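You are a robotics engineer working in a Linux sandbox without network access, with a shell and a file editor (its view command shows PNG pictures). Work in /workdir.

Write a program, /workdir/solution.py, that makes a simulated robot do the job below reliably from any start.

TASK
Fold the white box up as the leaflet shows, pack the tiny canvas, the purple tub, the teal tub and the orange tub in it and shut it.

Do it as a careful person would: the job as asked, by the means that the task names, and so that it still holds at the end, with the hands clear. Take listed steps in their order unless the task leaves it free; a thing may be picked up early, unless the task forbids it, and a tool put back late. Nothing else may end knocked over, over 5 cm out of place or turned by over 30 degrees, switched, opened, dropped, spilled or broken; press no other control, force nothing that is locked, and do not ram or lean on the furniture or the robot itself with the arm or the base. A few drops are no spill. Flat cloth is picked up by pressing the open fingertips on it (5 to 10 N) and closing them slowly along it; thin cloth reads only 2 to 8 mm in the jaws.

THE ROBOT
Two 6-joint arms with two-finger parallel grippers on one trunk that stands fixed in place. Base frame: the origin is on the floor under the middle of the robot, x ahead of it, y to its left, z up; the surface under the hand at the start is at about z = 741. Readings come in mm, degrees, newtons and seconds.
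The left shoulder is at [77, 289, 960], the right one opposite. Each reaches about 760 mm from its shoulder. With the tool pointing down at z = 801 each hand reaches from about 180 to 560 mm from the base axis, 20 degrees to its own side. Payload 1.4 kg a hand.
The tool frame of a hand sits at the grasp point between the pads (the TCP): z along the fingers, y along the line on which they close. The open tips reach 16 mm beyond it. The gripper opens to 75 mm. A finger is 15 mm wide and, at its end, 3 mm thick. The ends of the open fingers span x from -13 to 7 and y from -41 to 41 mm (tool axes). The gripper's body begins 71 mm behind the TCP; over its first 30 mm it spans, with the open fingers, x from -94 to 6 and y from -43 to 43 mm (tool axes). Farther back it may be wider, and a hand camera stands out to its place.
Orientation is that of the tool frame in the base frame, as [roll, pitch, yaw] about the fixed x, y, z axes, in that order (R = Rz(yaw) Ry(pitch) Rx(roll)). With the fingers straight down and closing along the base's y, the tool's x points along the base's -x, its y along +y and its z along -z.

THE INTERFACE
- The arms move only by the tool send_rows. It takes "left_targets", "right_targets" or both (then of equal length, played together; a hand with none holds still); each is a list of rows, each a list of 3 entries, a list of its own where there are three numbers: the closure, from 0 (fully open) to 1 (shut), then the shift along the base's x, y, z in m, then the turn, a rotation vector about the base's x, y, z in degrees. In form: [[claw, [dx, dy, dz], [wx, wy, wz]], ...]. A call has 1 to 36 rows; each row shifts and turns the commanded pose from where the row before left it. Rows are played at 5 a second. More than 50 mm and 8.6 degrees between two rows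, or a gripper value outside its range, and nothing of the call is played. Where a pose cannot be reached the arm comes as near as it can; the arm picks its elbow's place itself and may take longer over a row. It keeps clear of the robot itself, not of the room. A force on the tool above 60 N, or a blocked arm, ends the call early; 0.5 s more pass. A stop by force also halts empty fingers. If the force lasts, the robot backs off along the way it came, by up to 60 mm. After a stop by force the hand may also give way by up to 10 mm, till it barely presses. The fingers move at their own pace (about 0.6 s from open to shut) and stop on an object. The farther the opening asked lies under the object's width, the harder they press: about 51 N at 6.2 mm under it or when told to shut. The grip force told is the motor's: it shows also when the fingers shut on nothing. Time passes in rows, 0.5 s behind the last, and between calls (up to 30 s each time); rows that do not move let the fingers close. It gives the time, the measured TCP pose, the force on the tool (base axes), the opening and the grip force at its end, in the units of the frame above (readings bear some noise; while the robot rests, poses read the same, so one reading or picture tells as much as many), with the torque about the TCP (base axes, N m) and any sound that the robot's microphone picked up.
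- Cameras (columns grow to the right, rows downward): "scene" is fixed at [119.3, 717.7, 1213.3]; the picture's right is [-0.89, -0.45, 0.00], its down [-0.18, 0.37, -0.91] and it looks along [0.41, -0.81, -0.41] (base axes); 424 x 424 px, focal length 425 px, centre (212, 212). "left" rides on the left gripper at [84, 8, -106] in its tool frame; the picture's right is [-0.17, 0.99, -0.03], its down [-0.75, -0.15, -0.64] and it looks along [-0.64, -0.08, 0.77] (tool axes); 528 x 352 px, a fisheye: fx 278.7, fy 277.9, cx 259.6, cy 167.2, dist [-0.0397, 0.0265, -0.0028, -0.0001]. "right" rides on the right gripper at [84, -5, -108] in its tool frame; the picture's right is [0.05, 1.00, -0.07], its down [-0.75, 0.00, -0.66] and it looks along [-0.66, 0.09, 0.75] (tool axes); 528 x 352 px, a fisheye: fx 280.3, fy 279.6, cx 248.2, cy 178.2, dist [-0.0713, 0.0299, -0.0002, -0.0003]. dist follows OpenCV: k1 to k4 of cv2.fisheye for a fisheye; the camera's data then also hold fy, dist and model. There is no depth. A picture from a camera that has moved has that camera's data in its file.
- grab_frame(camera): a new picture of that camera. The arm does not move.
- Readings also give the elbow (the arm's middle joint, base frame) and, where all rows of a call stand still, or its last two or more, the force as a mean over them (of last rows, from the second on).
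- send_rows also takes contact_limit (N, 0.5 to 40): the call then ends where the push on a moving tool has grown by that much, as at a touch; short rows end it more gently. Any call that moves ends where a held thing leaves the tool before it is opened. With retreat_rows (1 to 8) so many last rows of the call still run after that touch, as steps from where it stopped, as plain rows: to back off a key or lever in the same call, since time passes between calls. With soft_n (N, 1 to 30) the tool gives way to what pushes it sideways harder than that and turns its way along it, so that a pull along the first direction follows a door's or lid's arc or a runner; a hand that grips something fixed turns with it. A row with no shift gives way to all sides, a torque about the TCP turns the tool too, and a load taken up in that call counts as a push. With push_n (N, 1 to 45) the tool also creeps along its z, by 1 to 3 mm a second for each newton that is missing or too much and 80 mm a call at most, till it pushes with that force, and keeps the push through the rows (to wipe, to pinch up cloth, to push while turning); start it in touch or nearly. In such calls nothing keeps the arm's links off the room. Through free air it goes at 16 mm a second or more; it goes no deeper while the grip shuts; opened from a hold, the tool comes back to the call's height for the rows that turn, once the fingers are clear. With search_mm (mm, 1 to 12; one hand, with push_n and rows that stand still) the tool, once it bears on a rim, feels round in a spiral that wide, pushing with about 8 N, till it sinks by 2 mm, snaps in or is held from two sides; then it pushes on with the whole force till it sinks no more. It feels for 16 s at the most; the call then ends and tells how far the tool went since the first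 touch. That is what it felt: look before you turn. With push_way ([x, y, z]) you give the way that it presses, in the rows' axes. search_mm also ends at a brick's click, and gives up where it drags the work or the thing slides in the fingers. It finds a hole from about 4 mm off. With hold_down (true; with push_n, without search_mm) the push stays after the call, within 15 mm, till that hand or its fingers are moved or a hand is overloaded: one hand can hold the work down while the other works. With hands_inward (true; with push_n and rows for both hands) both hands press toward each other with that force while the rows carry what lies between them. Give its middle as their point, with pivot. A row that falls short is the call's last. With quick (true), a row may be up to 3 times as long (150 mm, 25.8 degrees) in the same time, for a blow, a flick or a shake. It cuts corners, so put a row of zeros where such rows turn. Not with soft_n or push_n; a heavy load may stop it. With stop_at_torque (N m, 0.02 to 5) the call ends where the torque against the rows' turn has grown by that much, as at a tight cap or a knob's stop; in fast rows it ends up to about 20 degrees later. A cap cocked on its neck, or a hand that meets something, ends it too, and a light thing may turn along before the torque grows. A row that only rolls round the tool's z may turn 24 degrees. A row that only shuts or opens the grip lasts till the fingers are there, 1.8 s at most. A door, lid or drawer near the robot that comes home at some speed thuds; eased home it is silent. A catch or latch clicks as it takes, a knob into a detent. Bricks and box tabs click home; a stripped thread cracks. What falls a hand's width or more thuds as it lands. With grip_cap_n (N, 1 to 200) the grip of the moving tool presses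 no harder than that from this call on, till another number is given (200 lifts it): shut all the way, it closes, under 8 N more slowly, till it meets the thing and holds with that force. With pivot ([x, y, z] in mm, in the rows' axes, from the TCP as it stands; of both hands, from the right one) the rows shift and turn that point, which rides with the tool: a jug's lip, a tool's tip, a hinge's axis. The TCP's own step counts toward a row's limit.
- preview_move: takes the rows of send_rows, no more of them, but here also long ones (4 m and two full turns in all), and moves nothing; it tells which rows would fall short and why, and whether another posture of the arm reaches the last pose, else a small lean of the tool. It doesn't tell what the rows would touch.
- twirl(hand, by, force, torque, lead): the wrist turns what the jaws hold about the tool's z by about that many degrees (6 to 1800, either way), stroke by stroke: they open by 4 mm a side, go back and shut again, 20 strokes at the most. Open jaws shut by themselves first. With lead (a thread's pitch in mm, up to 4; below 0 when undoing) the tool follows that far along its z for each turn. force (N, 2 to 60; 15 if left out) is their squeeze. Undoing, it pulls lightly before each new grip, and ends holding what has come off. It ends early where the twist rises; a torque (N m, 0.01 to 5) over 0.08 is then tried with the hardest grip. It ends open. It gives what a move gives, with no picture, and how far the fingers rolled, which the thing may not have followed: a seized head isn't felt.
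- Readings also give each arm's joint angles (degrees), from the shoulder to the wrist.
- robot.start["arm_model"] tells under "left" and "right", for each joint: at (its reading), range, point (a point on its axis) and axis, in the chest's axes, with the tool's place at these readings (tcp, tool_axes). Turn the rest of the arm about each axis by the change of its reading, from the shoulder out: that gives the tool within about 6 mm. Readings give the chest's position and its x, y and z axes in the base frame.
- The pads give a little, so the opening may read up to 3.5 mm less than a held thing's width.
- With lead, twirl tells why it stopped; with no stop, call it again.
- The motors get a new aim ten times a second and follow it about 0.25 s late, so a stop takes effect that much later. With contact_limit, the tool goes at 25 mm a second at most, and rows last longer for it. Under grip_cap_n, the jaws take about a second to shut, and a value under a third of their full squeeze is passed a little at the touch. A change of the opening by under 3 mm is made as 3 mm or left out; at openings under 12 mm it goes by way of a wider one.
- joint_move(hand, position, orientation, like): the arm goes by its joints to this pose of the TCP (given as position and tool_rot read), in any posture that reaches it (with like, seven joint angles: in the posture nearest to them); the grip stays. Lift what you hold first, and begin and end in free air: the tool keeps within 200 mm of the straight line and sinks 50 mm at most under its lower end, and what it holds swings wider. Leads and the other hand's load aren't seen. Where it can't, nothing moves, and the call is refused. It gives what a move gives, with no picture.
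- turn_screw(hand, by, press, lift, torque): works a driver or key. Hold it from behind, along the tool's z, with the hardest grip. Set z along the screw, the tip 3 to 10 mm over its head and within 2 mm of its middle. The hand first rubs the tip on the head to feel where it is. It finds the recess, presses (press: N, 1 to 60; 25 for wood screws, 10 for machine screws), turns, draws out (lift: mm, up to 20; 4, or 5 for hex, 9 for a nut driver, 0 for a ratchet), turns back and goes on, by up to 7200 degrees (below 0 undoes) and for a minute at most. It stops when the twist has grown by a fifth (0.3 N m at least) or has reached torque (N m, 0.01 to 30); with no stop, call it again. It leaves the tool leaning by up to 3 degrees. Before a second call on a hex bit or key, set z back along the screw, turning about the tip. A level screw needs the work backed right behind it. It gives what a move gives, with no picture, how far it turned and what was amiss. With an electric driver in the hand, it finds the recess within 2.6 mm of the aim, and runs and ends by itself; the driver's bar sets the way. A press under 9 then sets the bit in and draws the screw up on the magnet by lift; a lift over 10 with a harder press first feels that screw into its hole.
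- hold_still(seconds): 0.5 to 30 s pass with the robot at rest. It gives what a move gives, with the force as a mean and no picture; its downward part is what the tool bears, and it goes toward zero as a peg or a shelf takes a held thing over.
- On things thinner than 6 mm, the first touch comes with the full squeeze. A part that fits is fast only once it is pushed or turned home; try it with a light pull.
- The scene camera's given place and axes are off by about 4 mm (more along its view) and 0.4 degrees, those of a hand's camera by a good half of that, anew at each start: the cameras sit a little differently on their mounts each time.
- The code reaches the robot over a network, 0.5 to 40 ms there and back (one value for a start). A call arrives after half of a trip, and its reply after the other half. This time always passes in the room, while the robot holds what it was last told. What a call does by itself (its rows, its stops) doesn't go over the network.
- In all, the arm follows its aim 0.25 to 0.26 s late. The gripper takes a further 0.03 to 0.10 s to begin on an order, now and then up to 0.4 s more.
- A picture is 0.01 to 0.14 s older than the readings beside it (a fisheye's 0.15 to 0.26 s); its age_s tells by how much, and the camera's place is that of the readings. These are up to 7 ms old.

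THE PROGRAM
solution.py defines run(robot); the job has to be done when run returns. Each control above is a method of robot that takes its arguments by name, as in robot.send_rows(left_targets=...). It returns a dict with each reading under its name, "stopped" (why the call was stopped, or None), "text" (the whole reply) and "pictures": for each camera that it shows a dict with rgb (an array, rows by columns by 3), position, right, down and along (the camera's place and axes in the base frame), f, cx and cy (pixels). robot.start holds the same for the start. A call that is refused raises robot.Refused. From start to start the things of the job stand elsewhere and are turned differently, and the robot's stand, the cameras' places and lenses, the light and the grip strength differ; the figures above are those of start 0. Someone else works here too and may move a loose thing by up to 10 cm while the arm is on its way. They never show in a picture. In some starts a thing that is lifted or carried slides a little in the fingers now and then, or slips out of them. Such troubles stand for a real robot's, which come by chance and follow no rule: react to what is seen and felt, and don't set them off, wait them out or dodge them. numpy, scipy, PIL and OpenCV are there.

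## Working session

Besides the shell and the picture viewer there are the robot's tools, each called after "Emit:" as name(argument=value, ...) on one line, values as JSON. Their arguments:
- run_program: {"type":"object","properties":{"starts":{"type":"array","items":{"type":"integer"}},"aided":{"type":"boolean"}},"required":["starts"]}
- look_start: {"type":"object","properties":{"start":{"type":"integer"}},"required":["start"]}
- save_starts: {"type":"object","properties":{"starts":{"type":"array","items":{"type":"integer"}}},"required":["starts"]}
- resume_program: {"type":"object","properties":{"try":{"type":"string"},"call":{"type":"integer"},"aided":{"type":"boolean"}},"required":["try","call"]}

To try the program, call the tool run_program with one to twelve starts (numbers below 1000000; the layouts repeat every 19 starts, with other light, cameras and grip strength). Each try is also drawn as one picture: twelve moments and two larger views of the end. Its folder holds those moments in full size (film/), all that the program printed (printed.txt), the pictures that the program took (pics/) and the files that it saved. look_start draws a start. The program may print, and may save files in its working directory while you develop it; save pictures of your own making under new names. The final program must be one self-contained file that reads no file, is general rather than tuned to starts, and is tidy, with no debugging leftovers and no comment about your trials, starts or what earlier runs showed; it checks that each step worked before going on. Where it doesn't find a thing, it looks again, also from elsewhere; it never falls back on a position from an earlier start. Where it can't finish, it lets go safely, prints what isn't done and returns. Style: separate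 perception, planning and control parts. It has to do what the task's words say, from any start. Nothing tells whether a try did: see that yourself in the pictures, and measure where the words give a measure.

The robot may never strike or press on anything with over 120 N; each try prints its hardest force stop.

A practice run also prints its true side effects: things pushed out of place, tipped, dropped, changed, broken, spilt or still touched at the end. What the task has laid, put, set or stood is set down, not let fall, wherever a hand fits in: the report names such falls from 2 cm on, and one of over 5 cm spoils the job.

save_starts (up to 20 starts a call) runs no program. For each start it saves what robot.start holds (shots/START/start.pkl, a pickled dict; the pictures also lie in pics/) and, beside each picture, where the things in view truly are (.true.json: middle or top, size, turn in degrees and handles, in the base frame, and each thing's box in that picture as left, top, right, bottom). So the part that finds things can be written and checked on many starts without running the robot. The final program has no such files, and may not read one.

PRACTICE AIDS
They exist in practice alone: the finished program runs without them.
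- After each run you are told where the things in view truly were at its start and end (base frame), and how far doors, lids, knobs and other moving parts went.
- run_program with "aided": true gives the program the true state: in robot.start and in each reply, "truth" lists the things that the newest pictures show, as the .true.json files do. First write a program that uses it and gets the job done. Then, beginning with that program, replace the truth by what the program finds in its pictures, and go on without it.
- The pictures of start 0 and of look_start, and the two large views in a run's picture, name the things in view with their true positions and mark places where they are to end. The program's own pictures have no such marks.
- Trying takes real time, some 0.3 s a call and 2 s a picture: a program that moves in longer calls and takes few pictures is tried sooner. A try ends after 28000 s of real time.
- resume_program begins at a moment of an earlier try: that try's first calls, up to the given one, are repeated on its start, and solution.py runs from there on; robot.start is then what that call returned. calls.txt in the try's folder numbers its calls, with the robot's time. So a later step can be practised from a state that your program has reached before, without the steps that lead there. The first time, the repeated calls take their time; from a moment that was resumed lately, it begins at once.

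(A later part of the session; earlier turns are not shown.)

```bash
cd /workdir && ls && ls src dev && wc -l src/* dev/*.py && cat src/a_geom.py src/b_arm.py
```

```text
__pycache__
dev
pics
runs
shots
solution.py
src
start0
v
dev:
CAL.pkl
cal.pkl
calib0.py
cam.py
coll.py
dry.py
dry2.py
dry3.py
e1.py
e2.py
e3.py
e4.py
e5.py
e6.py
e7.py
f.py
fit0.py
g.py
h.py
k1.py
k2.py
k3.py
kin.py
l
lg
lib.py
mk
mk.sh
model0.py
mx
n.py
o.py
off.py
p.py
q1.py
sheet.py
t1.py
t2.py
t3.py
t4.py
t5.py
t6.py
t7.py
t8.py
tb.py
top.py
x1.py
x2.py
x3.py
x4.py
x_front.py
x_lid.py
y.py
z.py

src:
a_geom.py
b_arm.py
c_box.py
d_control.py
e_sight.py
f_things.py
g_plan.py
j_job.py
    99 src/a_geom.py
   148 src/b_arm.py
   135 src/c_box.py
    91 src/d_control.py
   329 src/e_sight.py
    15 src/f_things.py
    79 src/g_plan.py
    41 src/j_job.py
    17 dev/calib0.py
    21 dev/cam.py
    16 dev/coll.py
    26 dev/dry.py
    23 dev/dry2.py
    24 dev/dry3.py
    13 dev/e1.py
    20 dev/e2.py
    17 dev/e3.py
    46 dev/e4.py
    38 dev/e5.py
    17 dev/e6.py
    17 dev/e7.py
    76 dev/f.py
    50 dev/fit0.py
    93 dev/g.py
   109 dev/h.py
    17 dev/k1.py
    16 dev/k2.py
     7 dev/k3.py
    28 dev/kin.py
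   126 dev/lib.py
    16 dev/model0.py
    46 dev/n.py
     4 dev/o.py
     6 dev/off.py
    23 dev/p.py
    12 dev/q1.py
    28 dev/sheet.py
    22 dev/t1.py
    11 dev/t2.py
    30 dev/t3.py
    36 dev/t4.py
    13 dev/t5.py
    34 dev/t6.py
    36 dev/t7.py
    36 dev/t8.py
    45 dev/tb.py
    20 dev/top.py
    19 dev/x1.py
    19 dev/x2.py
    27 dev/x3.py
    27 dev/x4.py
    19 dev/x_front.py
    16 dev/x_lid.py
     4 dev/y.py
     6 dev/z.py
  2309 total
"""Folds the white mailer box as its leaflet shows, packs three tubs and a canvas into it and shuts it.

The parts, in order: models (arm, box), control, perception, planning, the job's steps.
Lengths are in mm, angles in degrees, forces in N.
"""
import re
from collections import namedtuple
from copy import copy
from itertools import product

import cv2
import numpy as np
from scipy import ndimage
from scipy.optimize import least_squares
from scipy.spatial import ConvexHull
from scipy.spatial.transform import Rotation

HANDS = ('left', 'right')
OTHER = {'left': 'right', 'right': 'left'}
Pose = namedtuple('Pose', 'p R gap')


class Trouble(Exception):
    """A step could not be done."""


# ======================================================================================== geometry

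def vec(*values):
    return np.array(values, float)


X, Y, Z = np.eye(3)
DOWN = np.diag([-1.0, 1.0, -1.0])


def sin(angle):
    return np.sin(np.radians(angle))


def cos(angle):
    return np.cos(np.radians(angle))


def atan2(y, x):
    return np.degrees(np.arctan2(y, x))


def wrap(angle, period=360.0):
    return (angle + period / 2) % period - period / 2


def norm(v):
    return np.linalg.norm(v, axis=-1)


def unit(v):
    return v / np.maximum(norm(v), 1e-9)[..., None]


def rot_x(angle):
    c, s = cos(angle), sin(angle)
    return np.array([[1, 0, 0], [0, c, -s], [0, s, c]])


def rot_y(angle):
    c, s = cos(angle), sin(angle)
    return np.array([[c, 0, s], [0, 1, 0], [-s, 0, c]])


def rot_z(angle):
    c, s = cos(angle), sin(angle)
    return np.array([[c, -s, 0], [s, c, 0], [0, 0, 1]])


def rot(turn):
    return cv2.Rodrigues(np.radians(np.asarray(turn, float)))[0]


def turn_of(R):
    return Rotation.from_matrix(R).as_rotvec(degrees=True)


def tool(heading, lean=0.0, toward=None):
    """A downward tool whose fingers' slanted backs face `heading` and whose tips lean `toward` an azimuth."""
    toward = heading if toward is None else toward
    return rot_z(toward) @ rot_y(-lean) @ rot_z(heading - toward) @ DOWN


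def segment_distance(a0, a1, b0, b1):
    u, v, w = a1 - a0, b1 - b0, a0 - b0
    uu, vv, uv = (u * u).sum(-1) + 1e-9, (v * v).sum(-1) + 1e-9, (u * v).sum(-1)
    uw, vw = (u * w).sum(-1), (v * w).sum(-1)
    s = np.clip((uv * vw - uw * vv) / (uu * vv - uv * uv + 1e-9), 0, 1)
    t = np.clip((uv * s + vw) / vv, 0, 1)
    s = np.clip((uv * t - uw) / uu, 0, 1)
    return norm(w + u * s[..., None] - v * t[..., None])


# ======================================================================================= arm model

OPEN = 75.0
TIP_REACH = 16.0
FINGER_END = 3.0


class Arm:
    """Kinematics of one arm, with the errors that lie between its motors' readings and its true pose."""

    UPPER, FORE, DROP = 264.0, vec(245, 0, 60), 74.0
    WRIST_TO_TCP = vec(44, 0, 166.3)
    LIMITS = np.array([[-148, 173], [-88, 118], [22, 175], [-88, 88], [2, 178], [-118, 118]], float)
    STIFFNESS = vec(4.0, 5.0, 3.5, 0.22, 0.21, 0.17)  # N m for each degree that a motor is held off its aim
    # Errors: six joint offsets, shift and tilt of the base, sag of two wrist joints (degrees per N m),
    # three link lengths, shift and turn of the camera on its bracket.
    ERROR_MEAN = np.r_[0, 0.8, np.zeros(8), -0.9, 0.65, 0.85, np.zeros(9)]
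    ERROR_SPREAD = np.r_[.7, 1, 1, 1.5, 1.5, 1.5, 6, 3, 4, .4, .4, .2, .3, 1.5, 1.5, 1.5, 2.5, 2.5, 2.5, .4, .4, .4]
    # Capsules (two ends and a radius) in the frames of the fingers, the tool and the links behind it.
    FINGER = [(0, 1.5, 13, 0, 12, -62, 7), (-12, 3, 0, -45, 12, -45, 7), (0, 20, -68, -90, 20, -68, 12)]
    LINKS = [[(-20, 22, -88, -70, 22, -88, 24), (-20, -22, -88, -70, -22, -88, 24), (-6, -42, -82, -6, 42, -82, 12),
              (-44, 0, -100, -44, 0, -170, 36), (-10, 0, -131, 94, 0, -119, 16)],
             [(24, 0, -6, 0, 0, -6, 28)],
             [(71, 0, -3, 65, 0, 28, 34), (50, 0, 40, 0, 0, 74, 36)],
             [(11, 0, -2, -192, 0, 85, 48), (-275, 0, 32, -233, 0, 55, 80)]]

    def __init__(self, hand, chest):
        self.side = 1.0 if hand == 'left' else -1.0
        self.base = vec(*chest) + vec(60, 300 * self.side, 0)
        self.errors = self.ERROR_MEAN.copy()

    def chain(self, q):
        """The TCP, the tool's axes, and each joint's place and axis."""
        R = rot_z(-self.side * q[0])
        shoulder, pitch_axis = self.base + R[:, 0] * 20, R[:, 1]
        R = R @ rot_y(q[1])
        elbow = shoulder + R[:, 2] * self.UPPER
        R = R @ rot_y(q[2] - 90)
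        knuckle = elbow + R @ self.FORE
        R = R @ rot_y(q[3] - 90)
        wrist, tilt_axis = knuckle - R[:, 2] * self.DROP, self.side * R[:, 0]
        R = R @ rot_x(self.side * (q[4] - 90))
        roll_axis = self.side * R[:, 2]
        R = R @ rot_z(self.side * q[5]) @ DOWN
        return (wrist + R @ self.WRIST_TO_TCP, R, np.array([self.base, shoulder, elbow, knuckle, wrist, wrist]),
                np.array([-self.side * Z, pitch_axis, pitch_axis, pitch_axis, tilt_axis, roll_axis]))

    def joints(self, p, R):
        """The joint angles for a pose; beyond the arm's length the elbow comes out past its limit."""
        wrist = p - R @ self.WRIST_TO_TCP - self.base
        azimuth = atan2(wrist[1], wrist[0])
        M = rot_z(-azimuth) @ R @ DOWN
        tilt, pitch, roll = np.degrees(np.arcsin(np.clip(-M[1, 2], -1, 1))), atan2(M[0, 2], M[2, 2]), atan2(M[1, 0], M[1, 1])
        out, up = np.hypot(*wrist[:2]) - 20 + self.DROP * sin(pitch), wrist[2] + self.DROP * cos(pitch)
        fore = norm(self.FORE)
        bend = np.degrees(np.arccos(np.clip((out ** 2 + up ** 2 - self.UPPER ** 2 - fore ** 2) / (2 * self.UPPER * fore), -1, 1)))
        shoulder = atan2(out, up) - atan2(fore * sin(bend), self.UPPER + fore * cos(bend))
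        elbow = bend + atan2(self.FORE[2], self.FORE[0])
        return vec(-self.side * azimuth, shoulder, elbow, pitch - shoulder - elbow + 180, 90 + self.side * tilt, self.side * roll)

    def margin(self, p, R):
        """How many degrees the tightest joint has left at a pose."""
        q = self.joints(p, R)
        return float(np.minimum(q - self.LIMITS[:, 0], self.LIMITS[:, 1] - q).min())

    def azimuth(self, p):
        return atan2(p[1] - self.base[1], p[0] - self.base[0])

    def loaded_joints(self, p, R, aim=None):
        """The joint angles for a pose, and the torques (N m) on two wrist joints: of weight, and of a missed aim."""
        q = self.joints(p, R)
        _, _, at, axes = self.chain(q)
        masses = [(0.45, (at[3] + at[4]) / 2), (0.4, at[4] + R[:, 2] * 10), (0.7, at[4] + R[:, 2] * 80)]
        levers = [sum(kg * (middle - at[j]) for kg, middle in masses[j - 3:]) for j in (3, 4)]
        torques = 9.81e-3 * vec(*(lever[0] * axis[1] - lever[1] * axis[0] for lever, axis in zip(levers, axes[3:5])))
        if aim is not None:
            torques += ((q - self.joints(aim.p, aim.R)) * self.STIFFNESS)[3:5]
        return q, torques

    def bent(self, q, torques, errors):
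        """Where the tool truly is at these joint readings, for a set of errors."""
        q = q + errors[:6]
        q[3:5] += errors[11:13] * torques
        p, R, at, _ = self.chain(q)
        p = p + errors[13:16] @ unit(np.diff(at[1:5], axis=0))
        tilt = rot_x(errors[9]) @ rot_y(errors[10])
        return self.base + errors[6:9] + tilt @ (p - self.base), tilt @ R

    def actual(self, p, R, aim=None):
        """The true pose for a pose that the motors read."""
        return self.bent(*self.loaded_joints(p, R, aim), self.errors)

    def pressing(self, pose, force, point=None, torque=(0, 0, 0)):
        """The aim with which the soft arm, held at a pose, exerts a force at a point (the fingertips if none)."""
        q = self.joints(*self.nominal(pose.p, pose.R))
        p, R, at, axes = self.chain(q)
        lever = pose.R[:, 2] * TIP_REACH if point is None else point - pose.p
        torques = (axes * (np.cross(p + lever - at, force) / 1000 + torque)).sum(1)
        bent_p, bent_R, _, _ = self.chain(q + torques * (1 / self.STIFFNESS + np.r_[0, 0, 0, self.errors[11:13], 0]))
        return Pose(pose.p + bent_p - p, bent_R @ R.T @ pose.R, pose.gap)

    def nominal(self, p, R, rounds=3):
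        """The pose to ask of the motors for a true pose."""
        asked_p, asked_R = p, R
        for _ in range(rounds):
            if self.margin(asked_p, asked_R) < -6:
                break
            true_p, true_R = self.actual(asked_p, asked_R)
            asked_p, asked_R = asked_p + p - true_p, R @ true_R.T @ asked_R
        return asked_p, asked_R

    def capsules(self, pose):
        """The arm's bulk at a pose: first both fingers (six capsules), then the gripper and the links."""
        p, R, gap = pose
        _, _, at, axes = self.chain(self.joints(p, R))
        ahead, fore = self.side * axes[4], unit(at[3] - at[2])
        frames = [(R, p + R[:, 1] * gap / 2), (R * [1, -1, 1], p - R[:, 1] * gap / 2), (R, p),
                  (np.c_[ahead, np.cross(ahead, R[:, 2]), -R[:, 2]], at[4]),
                  (np.c_[ahead, axes[3], unit(at[3] - at[4])], at[4]),
                  (np.c_[fore, axes[3], np.cross(fore, axes[3])], at[3])]
        parts = [np.array(part, float) for part in [self.FINGER, self.FINGER] + self.LINKS]
        return np.vstack([np.c_[c[:, :3] @ M.T + o, c[:, 3:6] @ M.T + o, c[:, 6]] for c, (M, o) in zip(parts, frames)])

    def own_bulk(self, pose):
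        """The arm's capsules as the robot reckons them when it keeps clear of itself."""
        return self.capsules(Pose(*self.nominal(pose.p, pose.R, 1), pose.gap))


def tips_at(point, R, gap):
    """The pose that puts the middle between the fingertips over a point, their lowest corner at its height."""
    corners = np.array([(x, y * (gap / 2 + FINGER_END), TIP_REACH) for x in (-6, 6.5) for y in (-1, 1)]) @ R.T
    return Pose(point - vec(*(R[:2, 2] * TIP_REACH), corners[:, 2].min()), R, gap)


def pad_at(point, R, gap, side):
    """The pose that puts the end of one pad at a point: the pad that lies toward `side` from the other."""
    return Pose(point - R @ vec(0, np.sign(R[:, 1] @ side) * gap / 2, TIP_REACH), R, gap)


def shifted(pose, shift):
    return pose._replace(p=pose.p + shift)


def turned(pose, pivot, turn):
    M = rot(turn)
    return Pose(pivot + M @ (pose.p - pivot), M @ pose.R, pose.gap)
```

```bash
cd /workdir && cat src/c_box.py src/d_control.py
```

```text
# ======================================================================================= box model

CARD = 1.6
Panel = namedtuple('Panel', 'parent pivot outward outline')


def cut_blank():
    """The panels of the flat blank. Origin: the floor's middle; +y: toward the front wall; +x: the far side."""
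    def across(*half):
        return list(half) + [(-x, y) for x, y in reversed(half)]

    table = {
        'floor': (None, (0, 0), (0, 1), across((86, -79.7), (86, 79.7))),
        'front': ('floor', (0, 79.7), (0, 1), across((86, 79.7), (86, 131.7))),
        'top': ('front', (0, 131.7), (0, 1), across((83.4, 131.7), (83.4, 136.3))),
        'inner': ('top', (0, 136.3), (0, 1), across((83.4, 136.3), (81, 186), (66, 186), (64, 188), (31, 188), (29, 186))),
        'back': ('floor', (0, -79.7), (0, -1), across((86, -131.7), (86, -79.7))),
        'lid': ('back', (0, -131.7), (0, -1), across((82.7, -283.8), (82.7, -131.7))),
        'flap': ('lid', (0, -283.8), (0, -1), across((67.2, -329), (78.8, -283.8))),
    }
    for name, s in (('far', 1), ('near', -1)):
        for part, parent, pivot, outward, outline in (
                ('side', 'floor', (86, 0), (1, 0), [(86, -77), (138, -77), (138, 77), (86, 77)]),
                ('front ear', name + ' side', (112, 77), (0, 1),
                 [(88.3, 77), (136.8, 77), (136.8, 117), (126.3, 136.2), (88.3, 136.2)]),
                ('back ear', name + ' side', (112, -77), (0, -1),
                 [(88.3, -132.6), (127, -132.6), (136.8, -114.3), (136.8, -77), (88.3, -77)]),
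                ('wing', 'lid', (82.7, -208), (1, 0),
                 [(82.7, -279.8), (128, -262.3), (128, -185.5), (120, -168.5), (110, -152.7), (95, -139.2), (82.7, -135)])):
            table[f'{name} {part}'] = (parent, (s * pivot[0], pivot[1]), (s * outward[0], outward[1]),
                                       [(s * x, y) for x, y in outline[::s]])
    return {name: Panel(parent, vec(*pivot, CARD / 2), vec(*outward, 0), np.array([(x, y, CARD / 2) for x, y in outline]))
            for name, (parent, pivot, outward, outline) in table.items()}


PANELS = cut_blank()


def sprinkle(outline, spacing=10.0):
    """Points on and inside a panel's outline."""
    rim = [a + (b - a) * t for a, b in zip(outline, np.roll(outline, -1, 0))
           for t in np.linspace(0, 1, int(norm(b - a) / spacing * 2) + 1, endpoint=False)]
    (x0, y0, z), (x1, y1, _) = outline.min(0), outline.max(0)
    contour = outline[:, :2].astype(np.float32)
    inside = [(x, y, z) for x in np.arange(x0, x1, spacing) for y in np.arange(y0, y1, spacing)
              if cv2.pointPolygonTest(contour, (float(x), float(y)), False) > 0]
    return np.array(rim + inside)


def rim_samples(spacing):
    """Points along all panels' edges: the panel's number, the place, the outward normal, the crease's number or -1."""
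    rows = []
    for number, (name, panel) in enumerate(PANELS.items()):
        for a, b in zip(panel.outline, np.roll(panel.outline, -1, 0)):
            length, outward = norm(b - a), np.cross(unit(b - a), Z)
            creases = [k for k, (key, other) in enumerate(PANELS.items()) if k and name in (key, other.parent)
                       and abs((np.array([a, b]) - other.pivot) @ other.outward).max() < 0.5]
            count = int(max(length - 3, 0) / spacing)
            rows += [(number, a + (b - a) * (1.5 + (k + 0.5) / count * (length - 3)) / length, outward, (creases + [-1])[0])
                     for k in range(count)]
    return [np.array(column) for column in zip(*rows)]


def carries(parent, name):
    """Whether a panel moves when `parent` is folded."""
    return name is not None and (name == parent or carries(parent, PANELS[name].parent))


NAMES = list(PANELS)
PANEL_POINTS = {name: sprinkle(panel.outline) for name, panel in PANELS.items()}
PANEL_HULLS = {name: ConvexHull(panel.outline[:, :2]).equations for name, panel in PANELS.items()}
CARRIES = np.array([[carries(parent, name) for name in NAMES] for parent in NAMES])
RIM_SPACING = 5.0
RIM_PANEL, RIM_PLACE, RIM_OUTWARD, RIM_CREASE = rim_samples(RIM_SPACING)


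class Box:
    """Where the box lies and how far each of its creases is folded (0 flat, 90 as in the shut box)."""

    def __init__(self, origin, yaw, angles=None):
        self.origin, self.yaw = vec(*origin), float(yaw)
        self.angles = {**dict.fromkeys(PANELS, 0.0), **(angles or {})}
        self.R = rot_z(self.yaw)
        self.frames = {'floor': (self.R, self.origin)}

    def folded(self, angles):
        return Box(self.origin, self.yaw, {**self.angles, **angles})

    def moved(self, origin, yaw):
        return Box(origin, yaw, self.angles)

    def at(self, x, y, z):
        return self.origin + self.R @ vec(x, y, z)

    def local(self, p):
        return (p - self.origin) @ self.R

    def tool(self, heading, lean=0.0, toward=None):
        return self.R @ tool(heading, lean, toward)

    def frame(self, name):
        """The rotation and shift that carry a panel from the flat blank's coordinates to where it is."""
        if name not in self.frames:
            panel = PANELS[name]
            R, t = self.frame(panel.parent)
            M = rot(vec(panel.outward[1], -panel.outward[0], 0) * self.angles[name])
            self.frames[name] = R @ M, t + R @ (panel.pivot - M @ panel.pivot)
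        return self.frames[name]

    def on(self, name, flat):
        R, t = self.frame(name)
        return np.asarray(flat, float) @ R.T + t

    def hinge(self, name):
        """A point on a panel's crease, and the axis about which it folds."""
        panel = PANELS[name]
        R, t = self.frame(panel.parent)
        return R @ panel.pivot + t, R @ np.cross(panel.outward, Z)

    def points(self, names=PANELS):
        return np.vstack([self.on(name, PANEL_POINTS[name]) for name in names])

    def hides(self, points, eye):
        """Which points lie behind a panel, seen from `eye`."""
        hidden = np.zeros(len(points), bool)
        for name, hull in PANEL_HULLS.items():
            R, t = self.frame(name)
            flat, flat_eye = (points - t) @ R - Z * CARD / 2, (eye - t) @ R - Z * CARD / 2
            behind = flat[:, 2] * np.sign(flat_eye[2]) < -1.2
            flat = flat[behind]
            crossing = flat + (flat_eye - flat) * flat[:, 2:] / (flat[:, 2:] - flat_eye[2])
            hidden[behind] |= (crossing[:, :2] @ hull[:, :2].T + hull[:, 2]).max(1) < 1.0
        return hidden


# ========================================================================================= control

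def between(start, goal, step, turn=8.0):
    """Poses on the straight way from one pose to another, the first left out."""
    w = turn_of(goal.R @ start.R.T)
    count = int(max(norm(goal.p - start.p) / step, norm(w) / turn)) + 1
    return [Pose(start.p + (goal.p - start.p) * k / count, rot(w * k / count) @ start.R, goal.gap) for k in range(1, count + 1)]


class Hands:
    """Moves the two hands through true poses and keeps the newest readings."""

    def __init__(self, robot):
        self.robot, self.reading = robot, robot.start
        self.arms = {hand: Arm(hand, robot.start['chest position']) for hand in HANDS}
        self.sent = {hand: self.read(hand) for hand in HANDS}
        self.scene_errors = np.zeros(6)

    def read(self, hand):
        """The pose as the motors tell it."""
        R = Rotation.from_euler('xyz', self.reading[hand + '_tool_rot'], degrees=True).as_matrix()
        return Pose(vec(*self.reading[hand + '_position']), R, self.reading[hand + '_finger_gap'])

    def pose(self, hand):
        p, R, gap = self.read(hand)
        return Pose(*self.arms[hand].actual(p, R, self.sent[hand]), gap)

    def aim(self, hand):
        p, R, gap = self.sent[hand]
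        return Pose(*self.arms[hand].actual(p, R), gap)

    def force(self, hand):
        return vec(*self.reading.get(hand + '_mean force', self.reading[hand + '_contact_force']))

    def move(self, hand, *poses, step=30.0, rest=0, **options):
        """Goes straight from pose to pose, `step` mm a row at most, and then stands for `rest` rows."""
        self.move_both({hand: poses}, step, rest, **options)

    def move_both(self, ways, step=30.0, rest=0, **options):
        self.play({hand: self.motor_poses(hand, poses, step) for hand, poses in ways.items()}, rest, options)

    def play(self, rows, rest, options):
        count = max(len(poses) for poses in rows.values()) + rest
        rows = {hand: poses + poses[-1:] * (count - len(poses)) for hand, poses in rows.items()}
        for first in range(0, count, 36):
            self.send({hand: poses[first:first + 36] for hand, poses in rows.items()}, options)

    def grip(self, hand, gap, rest=1, **options):
        self.send({hand: [self.sent[hand]._replace(gap=gap)] * (1 + rest)}, options)

    def settle(self, hand, goal, within=0.8, most=12.0, axes=(1, 1, 1), tries=3):
        """Asks for more than the goal, by `most` mm at the most, till the soft arm has got there."""
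        for _ in range(tries):
            miss = (goal.p - self.pose(hand).p) * axes
            if norm(miss) < within:
                break
            aim = self.aim(hand)
            extra = (aim.p + miss - goal.p) * axes
            self.move(hand, shifted(aim, miss - extra * max(0.0, 1 - most / max(norm(extra), 1e-6))), rest=1)

    def motor_poses(self, hand, poses, step):
        arm, last, asked = self.arms[hand], self.aim(hand), [self.sent[hand]]
        for goal in poses:
            for pose in between(last, goal, step):
                p, R = arm.nominal(pose.p, pose.R)
                if arm.margin(p, R) < 0.3:
                    raise Trouble(f'the {hand} hand cannot reach {np.round(pose.p)}')
                asked += between(asked[-1], Pose(p, R, pose.gap), 49.0, 8.5)
            last = goal
        return asked[1:]

    def send(self, poses, options):
        targets = {}
        for hand, way in poses.items():
            targets[hand + '_targets'] = [
                [float(np.clip(1 - b.gap / OPEN, 0, 1)), ((b.p - a.p) / 1000).tolist(), turn_of(b.R @ a.R.T).tolist()]
                for a, b in zip([self.sent[hand]] + way, way)]
        try:
            self.reading = self.robot.send_rows(**targets, **options)
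        except self.robot.Refused as refusal:
            raise Trouble(f'a move was refused: {refusal}')
        short = self.reading['stopped'] or ('out of reach' in self.reading['text'] and 'out of reach')
        ways = {**{hand: [self.sent[hand]] * len(way) for hand in HANDS}, **poses}
        self.sent = {hand: self.read(hand)._replace(gap=way[-1].gap) if short else way[-1] for hand, way in ways.items()}
        if short and 'left the tool' in short:
            # Card that gives way between the fingers reads like a lost load; whoever carries a thing checks the gap.
            row = re.search(r'row (\d+)', self.reading['text'])
            done = min(int(row.group(1)) if row else 1, len(way) - 1)
            self.play({hand: between(self.sent[hand], way[done], 49.0, 8.5) + way[done + 1:] for hand, way in ways.items()}, 0, options)
        elif short:
            raise Trouble(f'a move ended early: {short}')
```

```bash
cd /workdir && cat src/e_sight.py
```

```text
# ============================================================================= perception: cameras

def sample(image, uv):
    """The image's values at fractional pixels; 0 outside it."""
    rows = uv.reshape(-1, uv.shape[-2], 2).astype(np.float32)
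    return cv2.remap(image, rows, None, cv2.INTER_LINEAR).reshape(uv.shape[:-1] + image.shape[2:])


class View:
    """One picture, with its camera's true place and the parts of the robot that may stand in its way."""

    def __init__(self, name, picture, hands):
        self.name, self.rgb = name, np.asarray(picture['rgb'])
        self.focal, self.centre = vec(picture['f'], picture.get('fy', picture['f'])), vec(picture['cx'], picture['cy'])
        self.fisheye = picture.get('dist')
        u, _, vt = np.linalg.svd(np.c_[picture['right'], picture['down'], picture['along']])
        self.mount = vec(*picture['position']), u @ vt
        self.arm = hands.arms.get(name)
        if self.arm:
            p, R, self.gap = hands.read(name)
            self.mount = (self.mount[0] - p) @ R, R.T @ self.mount[1]
            self.joints = self.arm.loaded_joints(p, R, hands.sent[name])
        self.p, self.R = self.place(self.arm.errors if self.arm else hands.scene_errors)
        self.bulk = np.vstack([hands.arms[hand].capsules(hands.pose(hand))[:9 if hand == name else None] for hand in HANDS])
        self.smooth = cv2.GaussianBlur(self.rgb.astype(np.float32), (0, 0), 0.8)
        tones = self.smooth @ np.float32([[0, 0.8], [0.2, 0.2], [0.8, 0]]) + 10
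        level = cv2.blur(cv2.dilate(tones, np.ones((7, 7))), (5, 5))
        self.slopes = np.dstack([np.gradient(tones, axis=axis) / level for axis in (1, 0)])

    def place(self, errors):
        """The camera's position and axes, given the errors of what it stands on."""
        shift, turn = errors[-6:-3], rot(errors[-3:])
        p, R = self.arm.bent(*self.joints, errors) if self.arm else (np.zeros(3), np.eye(3))
        return p + R @ (self.mount[0] + shift), R @ turn @ self.mount[1]

    def lens(self, points):
        if self.fisheye is None:
            return points[..., :2] / np.maximum(points[..., 2:], 1e-6) * self.focal + self.centre
        radius = np.maximum(np.hypot(points[..., 0], points[..., 1]), 1e-9)
        return points[..., :2] * (self.bend(np.arctan2(radius, points[..., 2])) / radius)[..., None] * self.focal + self.centre

    def bend(self, angle):
        k, square = self.fisheye, np.minimum(angle ** 2, 2.0)
        return angle * (1 + square * (k[0] + square * (k[1] + square * (k[2] + square * k[3]))))

    def project(self, points):
        return self.lens((points - self.p) @ self.R)

    def rays(self, uv):
        flat = (uv - self.centre) / self.focal
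        radius = np.maximum(norm(flat), 1e-9)[..., None]
        angles = np.linspace(0, 1.5, 301)
        angle = np.arctan(radius) if self.fisheye is None else np.interp(radius, self.bend(angles), angles)
        return np.concatenate([flat * np.sin(angle) / radius, np.cos(angle)], -1) @ self.R.T

    def on_level(self, uv, z):
        rays = self.rays(uv)
        return self.p + rays * (z - self.p[2]) / np.minimum(rays[..., 2:], -0.02)

    def frames(self, uv, border=4):
        """Which pixels lie inside the picture and inside a fisheye's circle."""
        size = vec(*self.rgb.shape[1::-1])
        inside = ((uv > border) & (uv < size - border)).all(-1)
        return inside if self.fisheye is None else inside & (norm((uv - self.centre) / self.focal) < 1.0)

    def sees(self, points):
        """Which points are in the picture and not behind the robot."""
        seen = self.frames(self.project(points))
        clear = segment_distance(self.p, points[seen, None], self.bulk[:, :3], self.bulk[:, 3:6]) - self.bulk[:, 6]
        seen[seen] = clear.min(1) > 1.0
        return seen


# ================================================================================= perception: box

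class Edges:
    """The box's edges that a view should show, and how much the picture looks like an edge across each of them."""

    STEP = 0.5

    def __init__(self, view, box, reach, panel='floor'):
        frames = [box.frame(name) for name in NAMES]
        index = np.flatnonzero(CARRIES[NAMES.index(panel), RIM_PANEL])
        R, t = (np.array(column)[RIM_PANEL[index]] for column in zip(*frames))
        points = np.einsum('nij,nj->ni', R, RIM_PLACE[index]) + t
        facing = np.sign((R[:, :, 2] * (view.p - points)).sum(1))
        points += R[:, :, 2] * facing[:, None] * CARD / 2
        folded = vec(*box.angles.values())[RIM_CREASE[index]] > 35
        keep = (RIM_CREASE[index] < 0) | (folded & (facing < 0))
        keep[keep] = view.sees(points[keep])
        keep[keep] = ~box.hides(points[keep], view.p)
        self.index, self.points, R = index[keep], points[keep], R[keep]
        self.panel = RIM_PANEL[self.index]
        outward = np.einsum('nij,nj->ni', R, RIM_OUTWARD[self.index])
        self.uv = view.project(self.points)
        per_mm = np.stack([view.project(self.points + axis * 0.1) - self.uv for axis in (X, Y, Z)], -1) * 10
        along = np.einsum('nij,nj->ni', per_mm, np.cross(R[:, :, 2], outward)) * facing[keep, None]
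        self.weight = np.minimum(1.0, norm(along) * RIM_SPACING / 4)
        self.across = unit(along)[:, ::-1] * [-1, 1]
        self.pixels_per_mm = np.einsum('ni,nij->nj', self.across, per_mm)
        self.offsets = np.arange(-reach, reach + 0.1, self.STEP)
        self.evidence = np.zeros((0, len(self.offsets)))
        if keep.any():
            uv = self.uv[:, None] + self.offsets[:, None] * self.across[:, None]
            # A cut edge that faces the camera is a dark band; beyond it, or beyond an averted one, anything may show.
            band = np.maximum(-CARD * facing[keep] * (self.pixels_per_mm * R[:, :, 2]).sum(1), 0)
            darker = -self.change(view, uv, along)[..., 0]
            beyond = self.change(view, uv + (band[:, None] * self.across)[:, None], along)
            beyond = np.maximum(abs(beyond).max(-1), beyond[..., 1] - beyond[..., 0])
            strength = 0.6 * np.maximum(darker, 0) + 0.5 * beyond
            self.evidence = strength / (strength + 0.04)

    def change(self, view, uv, along):
        """The change per pixel of the picture's bluish and reddish tones across the edges, less that along them."""
        slopes = sum(sample(view.slopes, uv + along[:, None] * k) for k in (-3, -1, 1, 3)).reshape(uv.shape + (2,)) / 4
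        across, lengthwise = (np.einsum('ni,nkit->nkt', way, slopes) for way in (self.across, unit(along)))
        return np.sign(across) * np.maximum(abs(across) - 0.7 * abs(lengthwise), 0)

    def score(self):
        return float(self.weight @ (self.evidence.max(1) - 0.42))

    def found(self):
        """For each point, how many pixels off the edge was found, and how far that can be trusted."""
        reach = self.offsets[-1]
        peaks = self.evidence[:, 1:-1] * (self.evidence[:, 1:-1] >= np.maximum(self.evidence[:, :-2], self.evidence[:, 2:]))
        rows, best = np.arange(len(peaks)), (peaks * (1 - 0.3 * abs(self.offsets[1:-1]) / reach)).argmax(1)
        before, at, after = (self.evidence[rows, best + k] for k in range(3))
        offset = self.offsets[best + 1] + self.STEP * np.clip((before - after) / 2 / np.minimum(before - 2 * at + after, -1e-6), -1, 1)
        trust = np.clip((peaks[rows, best] - 0.3) / 0.35, 0, 1) / (1 + (offset / max(0.8, reach / 4)) ** 2)
        return offset, self.weight * trust

    def per_degree(self, pivot, axis):
        return np.radians((np.cross(axis, self.points - pivot) * self.pixels_per_mm).sum(1))


def slide(views, box, span=24, turn=6):
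    """Tries the box at all places and headings near the given one. Gives the best and its score."""
    grid = np.array(list(product(np.arange(-span, span + 1, 2.0), np.arange(-span, span + 1, 2.0), np.arange(-turn, turn + 0.1, 0.75))))
    scores = np.zeros(len(grid))
    for view in views:
        edges = Edges(view, box, 2 * span + 10)
        evidence = ndimage.maximum_filter1d(edges.evidence[::2], 7, axis=1)
        evidence = evidence - evidence.mean(1, keepdims=True)
        moves = np.c_[edges.pixels_per_mm[:, :2], edges.per_degree(box.origin, Z)][::2]
        columns = np.clip(((grid @ moves.T + edges.offsets[-1]) / Edges.STEP + 0.5).astype(int), 0, len(edges.offsets) - 1)
        scores += evidence[np.arange(len(moves)), columns] @ edges.weight[::2]
    x, y, yaw = grid[(scores - 0.03 * norm(grid * [1, 1, 3])).argmax()]
    return box.moved(box.origin + vec(x, y, 0), box.yaw + yaw), scores.max()


def swing(views, box, name, low, high):
    """Tries a panel at all angles in a range. Gives the box at the best, and its lead over those more than 10 off."""
    angles = np.arange(low, high + 0.1, 2.0)
    scores = np.array([sum(Edges(view, box.folded({name: angle}), 1.5, name).score() for view in views) for angle in angles])
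    best = angles[scores.argmax()]
    return box.folded({name: best}), scores.max() - scores[abs(angles - best) > 10].max(initial=0.0)


Fit = namedtuple('Fit', 'box views covariance support count')


def fit(views, box, spread, play=(0.7, 0.2), reaches=(6, 4, 3, 2, 2)):
    """Fits the box's place, heading and angles, and each camera's place, to the edges in the views.

    `spread` tells how far x, y, the heading and each panel's angle may be off; `play` the same for a camera.
    """
    views = [copy(view) for view in views]
    prior = np.diag(np.r_[spread, np.tile(np.repeat(play, 3), len(views))] ** -2.0)
    total, own = np.zeros(len(prior)), len(spread)
    for reach in reaches:
        normal, pull, hits, count = prior.copy(), -prior @ total, 0.0, 1e-6
        for k, view in enumerate(views):
            edges = Edges(view, box, reach)
            offset, trust = edges.found()
            slopes = np.zeros((len(offset), len(prior)))
            slopes[:, :3] = np.c_[edges.pixels_per_mm[:, :2], edges.per_degree(box.origin, Z)]
            for j, name in enumerate(NAMES[1:], 1):
                slopes[:, 2 + j] = edges.per_degree(*box.hinge(name)) * CARRIES[j, edges.panel]
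            slopes[:, own + 6 * k:][:, :6] = -np.c_[edges.pixels_per_mm, np.transpose([edges.per_degree(view.p, a) for a in (X, Y, Z)])]
            normal += slopes.T * trust @ slopes
            pull += slopes.T @ (trust * offset)
            hits, count = hits + trust.sum(), count + edges.weight.sum()
        step = np.linalg.solve(normal, pull)
        total += step
        box = Box(box.origin + vec(*step[:2], 0), box.yaw + step[2], {name: box.angles[name] + a for name, a in zip(NAMES[1:], step[3:own])})
        for view, change in zip(views, step[own:].reshape(-1, 6)):
            view.p, view.R = view.p + change[:3], rot(change[3:]) @ view.R
    return Fit(box, views, np.linalg.inv(normal), hits / count, hits)


def spreads(shift, turn, angle, **angles):
    return np.r_[shift, shift, turn, [angles.get(name, angle) for name in NAMES[1:]]]


CELL = 4.0
GROUND = np.stack(np.meshgrid(np.arange(60, 900, CELL), np.arange(-760, 700, CELL), indexing='ij'), -1)


def ground_at(z):
    return np.dstack([GROUND, np.full(GROUND.shape[:2], z)])


def cell_of(points):
    """The column and row in the table's map."""
    return ((points[..., :2] - GROUND[0, 0]) / CELL)[..., ::-1]


def footprint(box):
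    mask = np.zeros(GROUND.shape[:2], np.uint8)
    for name, panel in PANELS.items():
        cv2.fillPoly(mask, [np.round(cell_of(box.on(name, panel.outline))).astype(np.int32)], 1)
    return mask > 0


def distance_to(mask):
    return ndimage.distance_transform_edt(~mask) * CELL


def tint(colours):
    """A colour without its brightness: red and blue against green, as logarithms."""
    logs = np.log(colours + 6.0)
    return logs[..., ::2] - logs[..., 1:2]


def from_above(view, z):
    """The picture laid onto the table's map, and which cells it shows."""
    points = ground_at(z)
    return sample(view.smooth, view.project(points)), view.sees(points)


def find_blank(views, z):
    """Looks all over the table for the flat blank: its shape in white, with wood round it."""
    whiteness = np.zeros(GROUND.shape[:2], np.float32)
    ahead = (abs(GROUND - [440, 0]) < [220, 380]).all(-1)
    for view in views:
        colours, seen = from_above(view, z)
        warmth, lit = tint(colours) @ [1, -1], seen & (colours.max(-1) > 70)
        if (lit & ahead).sum() > 2000:
            white, wood = np.percentile(warmth[lit & ahead], [5, 80])
            whiteness += lit * np.clip((white + wood - 2 * warmth) / max(wood - white, 0.3) * 2, -1, 1)
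    best, middle = None, GROUND[105, 180]
    for yaw in range(-180, 180, 2):
        shape = footprint(Box((*middle, z), yaw))[5:206, 80:281]
        pattern = (shape & (distance_to(~shape) < 30)).astype(np.float32) - (~shape & (distance_to(shape) < 26))
        match = cv2.filter2D(whiteness, -1, pattern, borderType=cv2.BORDER_CONSTANT)
        if best is None or match.max() > best[0]:
            best = match.max(), Box((*GROUND[np.unravel_index(match.argmax(), match.shape)], z), yaw)
    return best[1]


# ========================================================================= perception: calibration

SEEN_TIPS = np.array([(6.3, -38.75, 15.5), (6.3, 38.75, 15.5)])


def find_tip(view, tip):
    """The pixel of an open finger's tip, or None where its dark wedge doesn't stand out."""
    at, behind = view.lens((np.array([tip, tip + [-8, np.sign(tip[1]) * 1.5, -5]]) - view.mount[0]) @ view.mount[1])
    up = unit(behind - at)
    aside = vec(up[1], -up[0])
    columns, rows = np.meshgrid(np.arange(-24, 24.1, 0.25), np.arange(-22, 34, 0.25))
    patch = sample(view.rgb.max(2).astype(np.float32), at + columns[..., None] * aside + rows[..., None] * up)
    patch = cv2.GaussianBlur(patch, (0, 0), 2)
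    dark, light = np.percentile(patch[-40:], 15), np.median(patch[:40])
    if light < dark * 1.6 + 15:
        return None
    for _ in range(2):
        labels, _ = ndimage.label(patch < (dark + light) / 2)
        if not labels[-1].any():
            return None
        finger = labels == np.bincount(labels[-1])[1:].argmax() + 1
        width = finger.sum(1)
        end = np.argmax(width >= 8)
        if not 16 <= end < len(width) - 50:
            return None
        middle = max(int(np.flatnonzero(finger[end + 6]).mean()), 10)
        light = np.median(patch[end - 16:end - 8, middle - 10:middle + 10])
        dark = np.median(patch[end + 16:end + 32][finger[end + 16:end + 32]])
    if not (16 < width[end + 10] < 42 and 36 < width[end + 40] < 80):
        return None
    return at + columns[0][finger[end + 6]].mean() * aside + rows[end, 0] * up


class Calibration:
    """Learns the errors of the arms and cameras from pictures of the flat blank, whose shape is known."""

    def __init__(self, hands):
        self.hands, self.blanks, self.sightings, self.tips = hands, [], [], {hand: [] for hand in HANDS}

    def add(self, view):
        """Finds where a camera stands against the blank as it lies now."""
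        blank, _ = slide([view], self.blanks[-1])
        found = fit([view], blank, spreads(0.01, 0.01, 0.01), play=(30, 5), reaches=(14, 10, 8, 6, 4, 3, 2, 2))
        if found.support < 0.55 or found.count < 45:
            return False
        doubt = found.covariance[-6:, -6:] * 0.7 + np.diag([0.35] * 3 + [0.08] * 3) ** 2
        self.sightings.append((view, len(self.blanks) - 1, blank.local(found.views[0].p), blank.R.T @ found.views[0].R,
                               np.linalg.inv(np.linalg.cholesky(doubt))))
        tips = [find_tip(view, tip) for tip in SEEN_TIPS] if view.arm and view.gap > OPEN - 0.5 else [None]
        if all(tip is not None for tip in tips):
            self.tips[view.name].append((view, tips))
        return True

    def solve(self):
        """Sets the errors that explain all sightings best, and gives the blank as it lies now."""
        parts = {'left': slice(0, 22), 'right': slice(22, 44), 'scene': slice(44, 50)}
        places = np.ravel([(*blank.origin, blank.yaw) for blank in self.blanks])
        mean = np.r_[Arm.ERROR_MEAN, Arm.ERROR_MEAN, np.zeros(6), places]
        spread = np.r_[Arm.ERROR_SPREAD, Arm.ERROR_SPREAD, [5] * 3, [0.4] * 3, np.full(len(places), 30)]

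        def misses(x):
            out, blanks = [(x - mean) / spread], [Box(place[:3], place[3]) for place in x[50:].reshape(-1, 4)]
            for view, number, p, R, weights in self.sightings:
                true_p, true_R = view.place(x[parts[view.name]])
                out.append(weights @ np.r_[true_p - blanks[number].at(*p), turn_of(true_R @ (blanks[number].R @ R).T)])
            for hand in filter(self.tips.get, HANDS):
                view, errors = self.tips[hand][0][0], x[parts[hand]]
                pixels = view.lens((SEEN_TIPS - view.mount[0] - errors[-6:-3]) @ rot(errors[-3:]) @ view.mount[1])
                out.append((pixels - np.median([tips for _, tips in self.tips[hand]], 0)).ravel() / 0.15)
            return np.concatenate(out)

        first = np.r_[self.hands.arms['left'].errors, self.hands.arms['right'].errors, self.hands.scene_errors, places]
        x = least_squares(misses, first, loss='soft_l1', f_scale=2, x_scale=spread, ftol=1e-4).x
        self.hands.arms['left'].errors, self.hands.arms['right'].errors, self.hands.scene_errors = (x[part] for part in parts.values())
        self.blanks = [Box(place[:3], place[3]) for place in x[50:].reshape(-1, 4)]
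        self.misses = misses(x)[len(x):]
        return self.blanks[-1]
```

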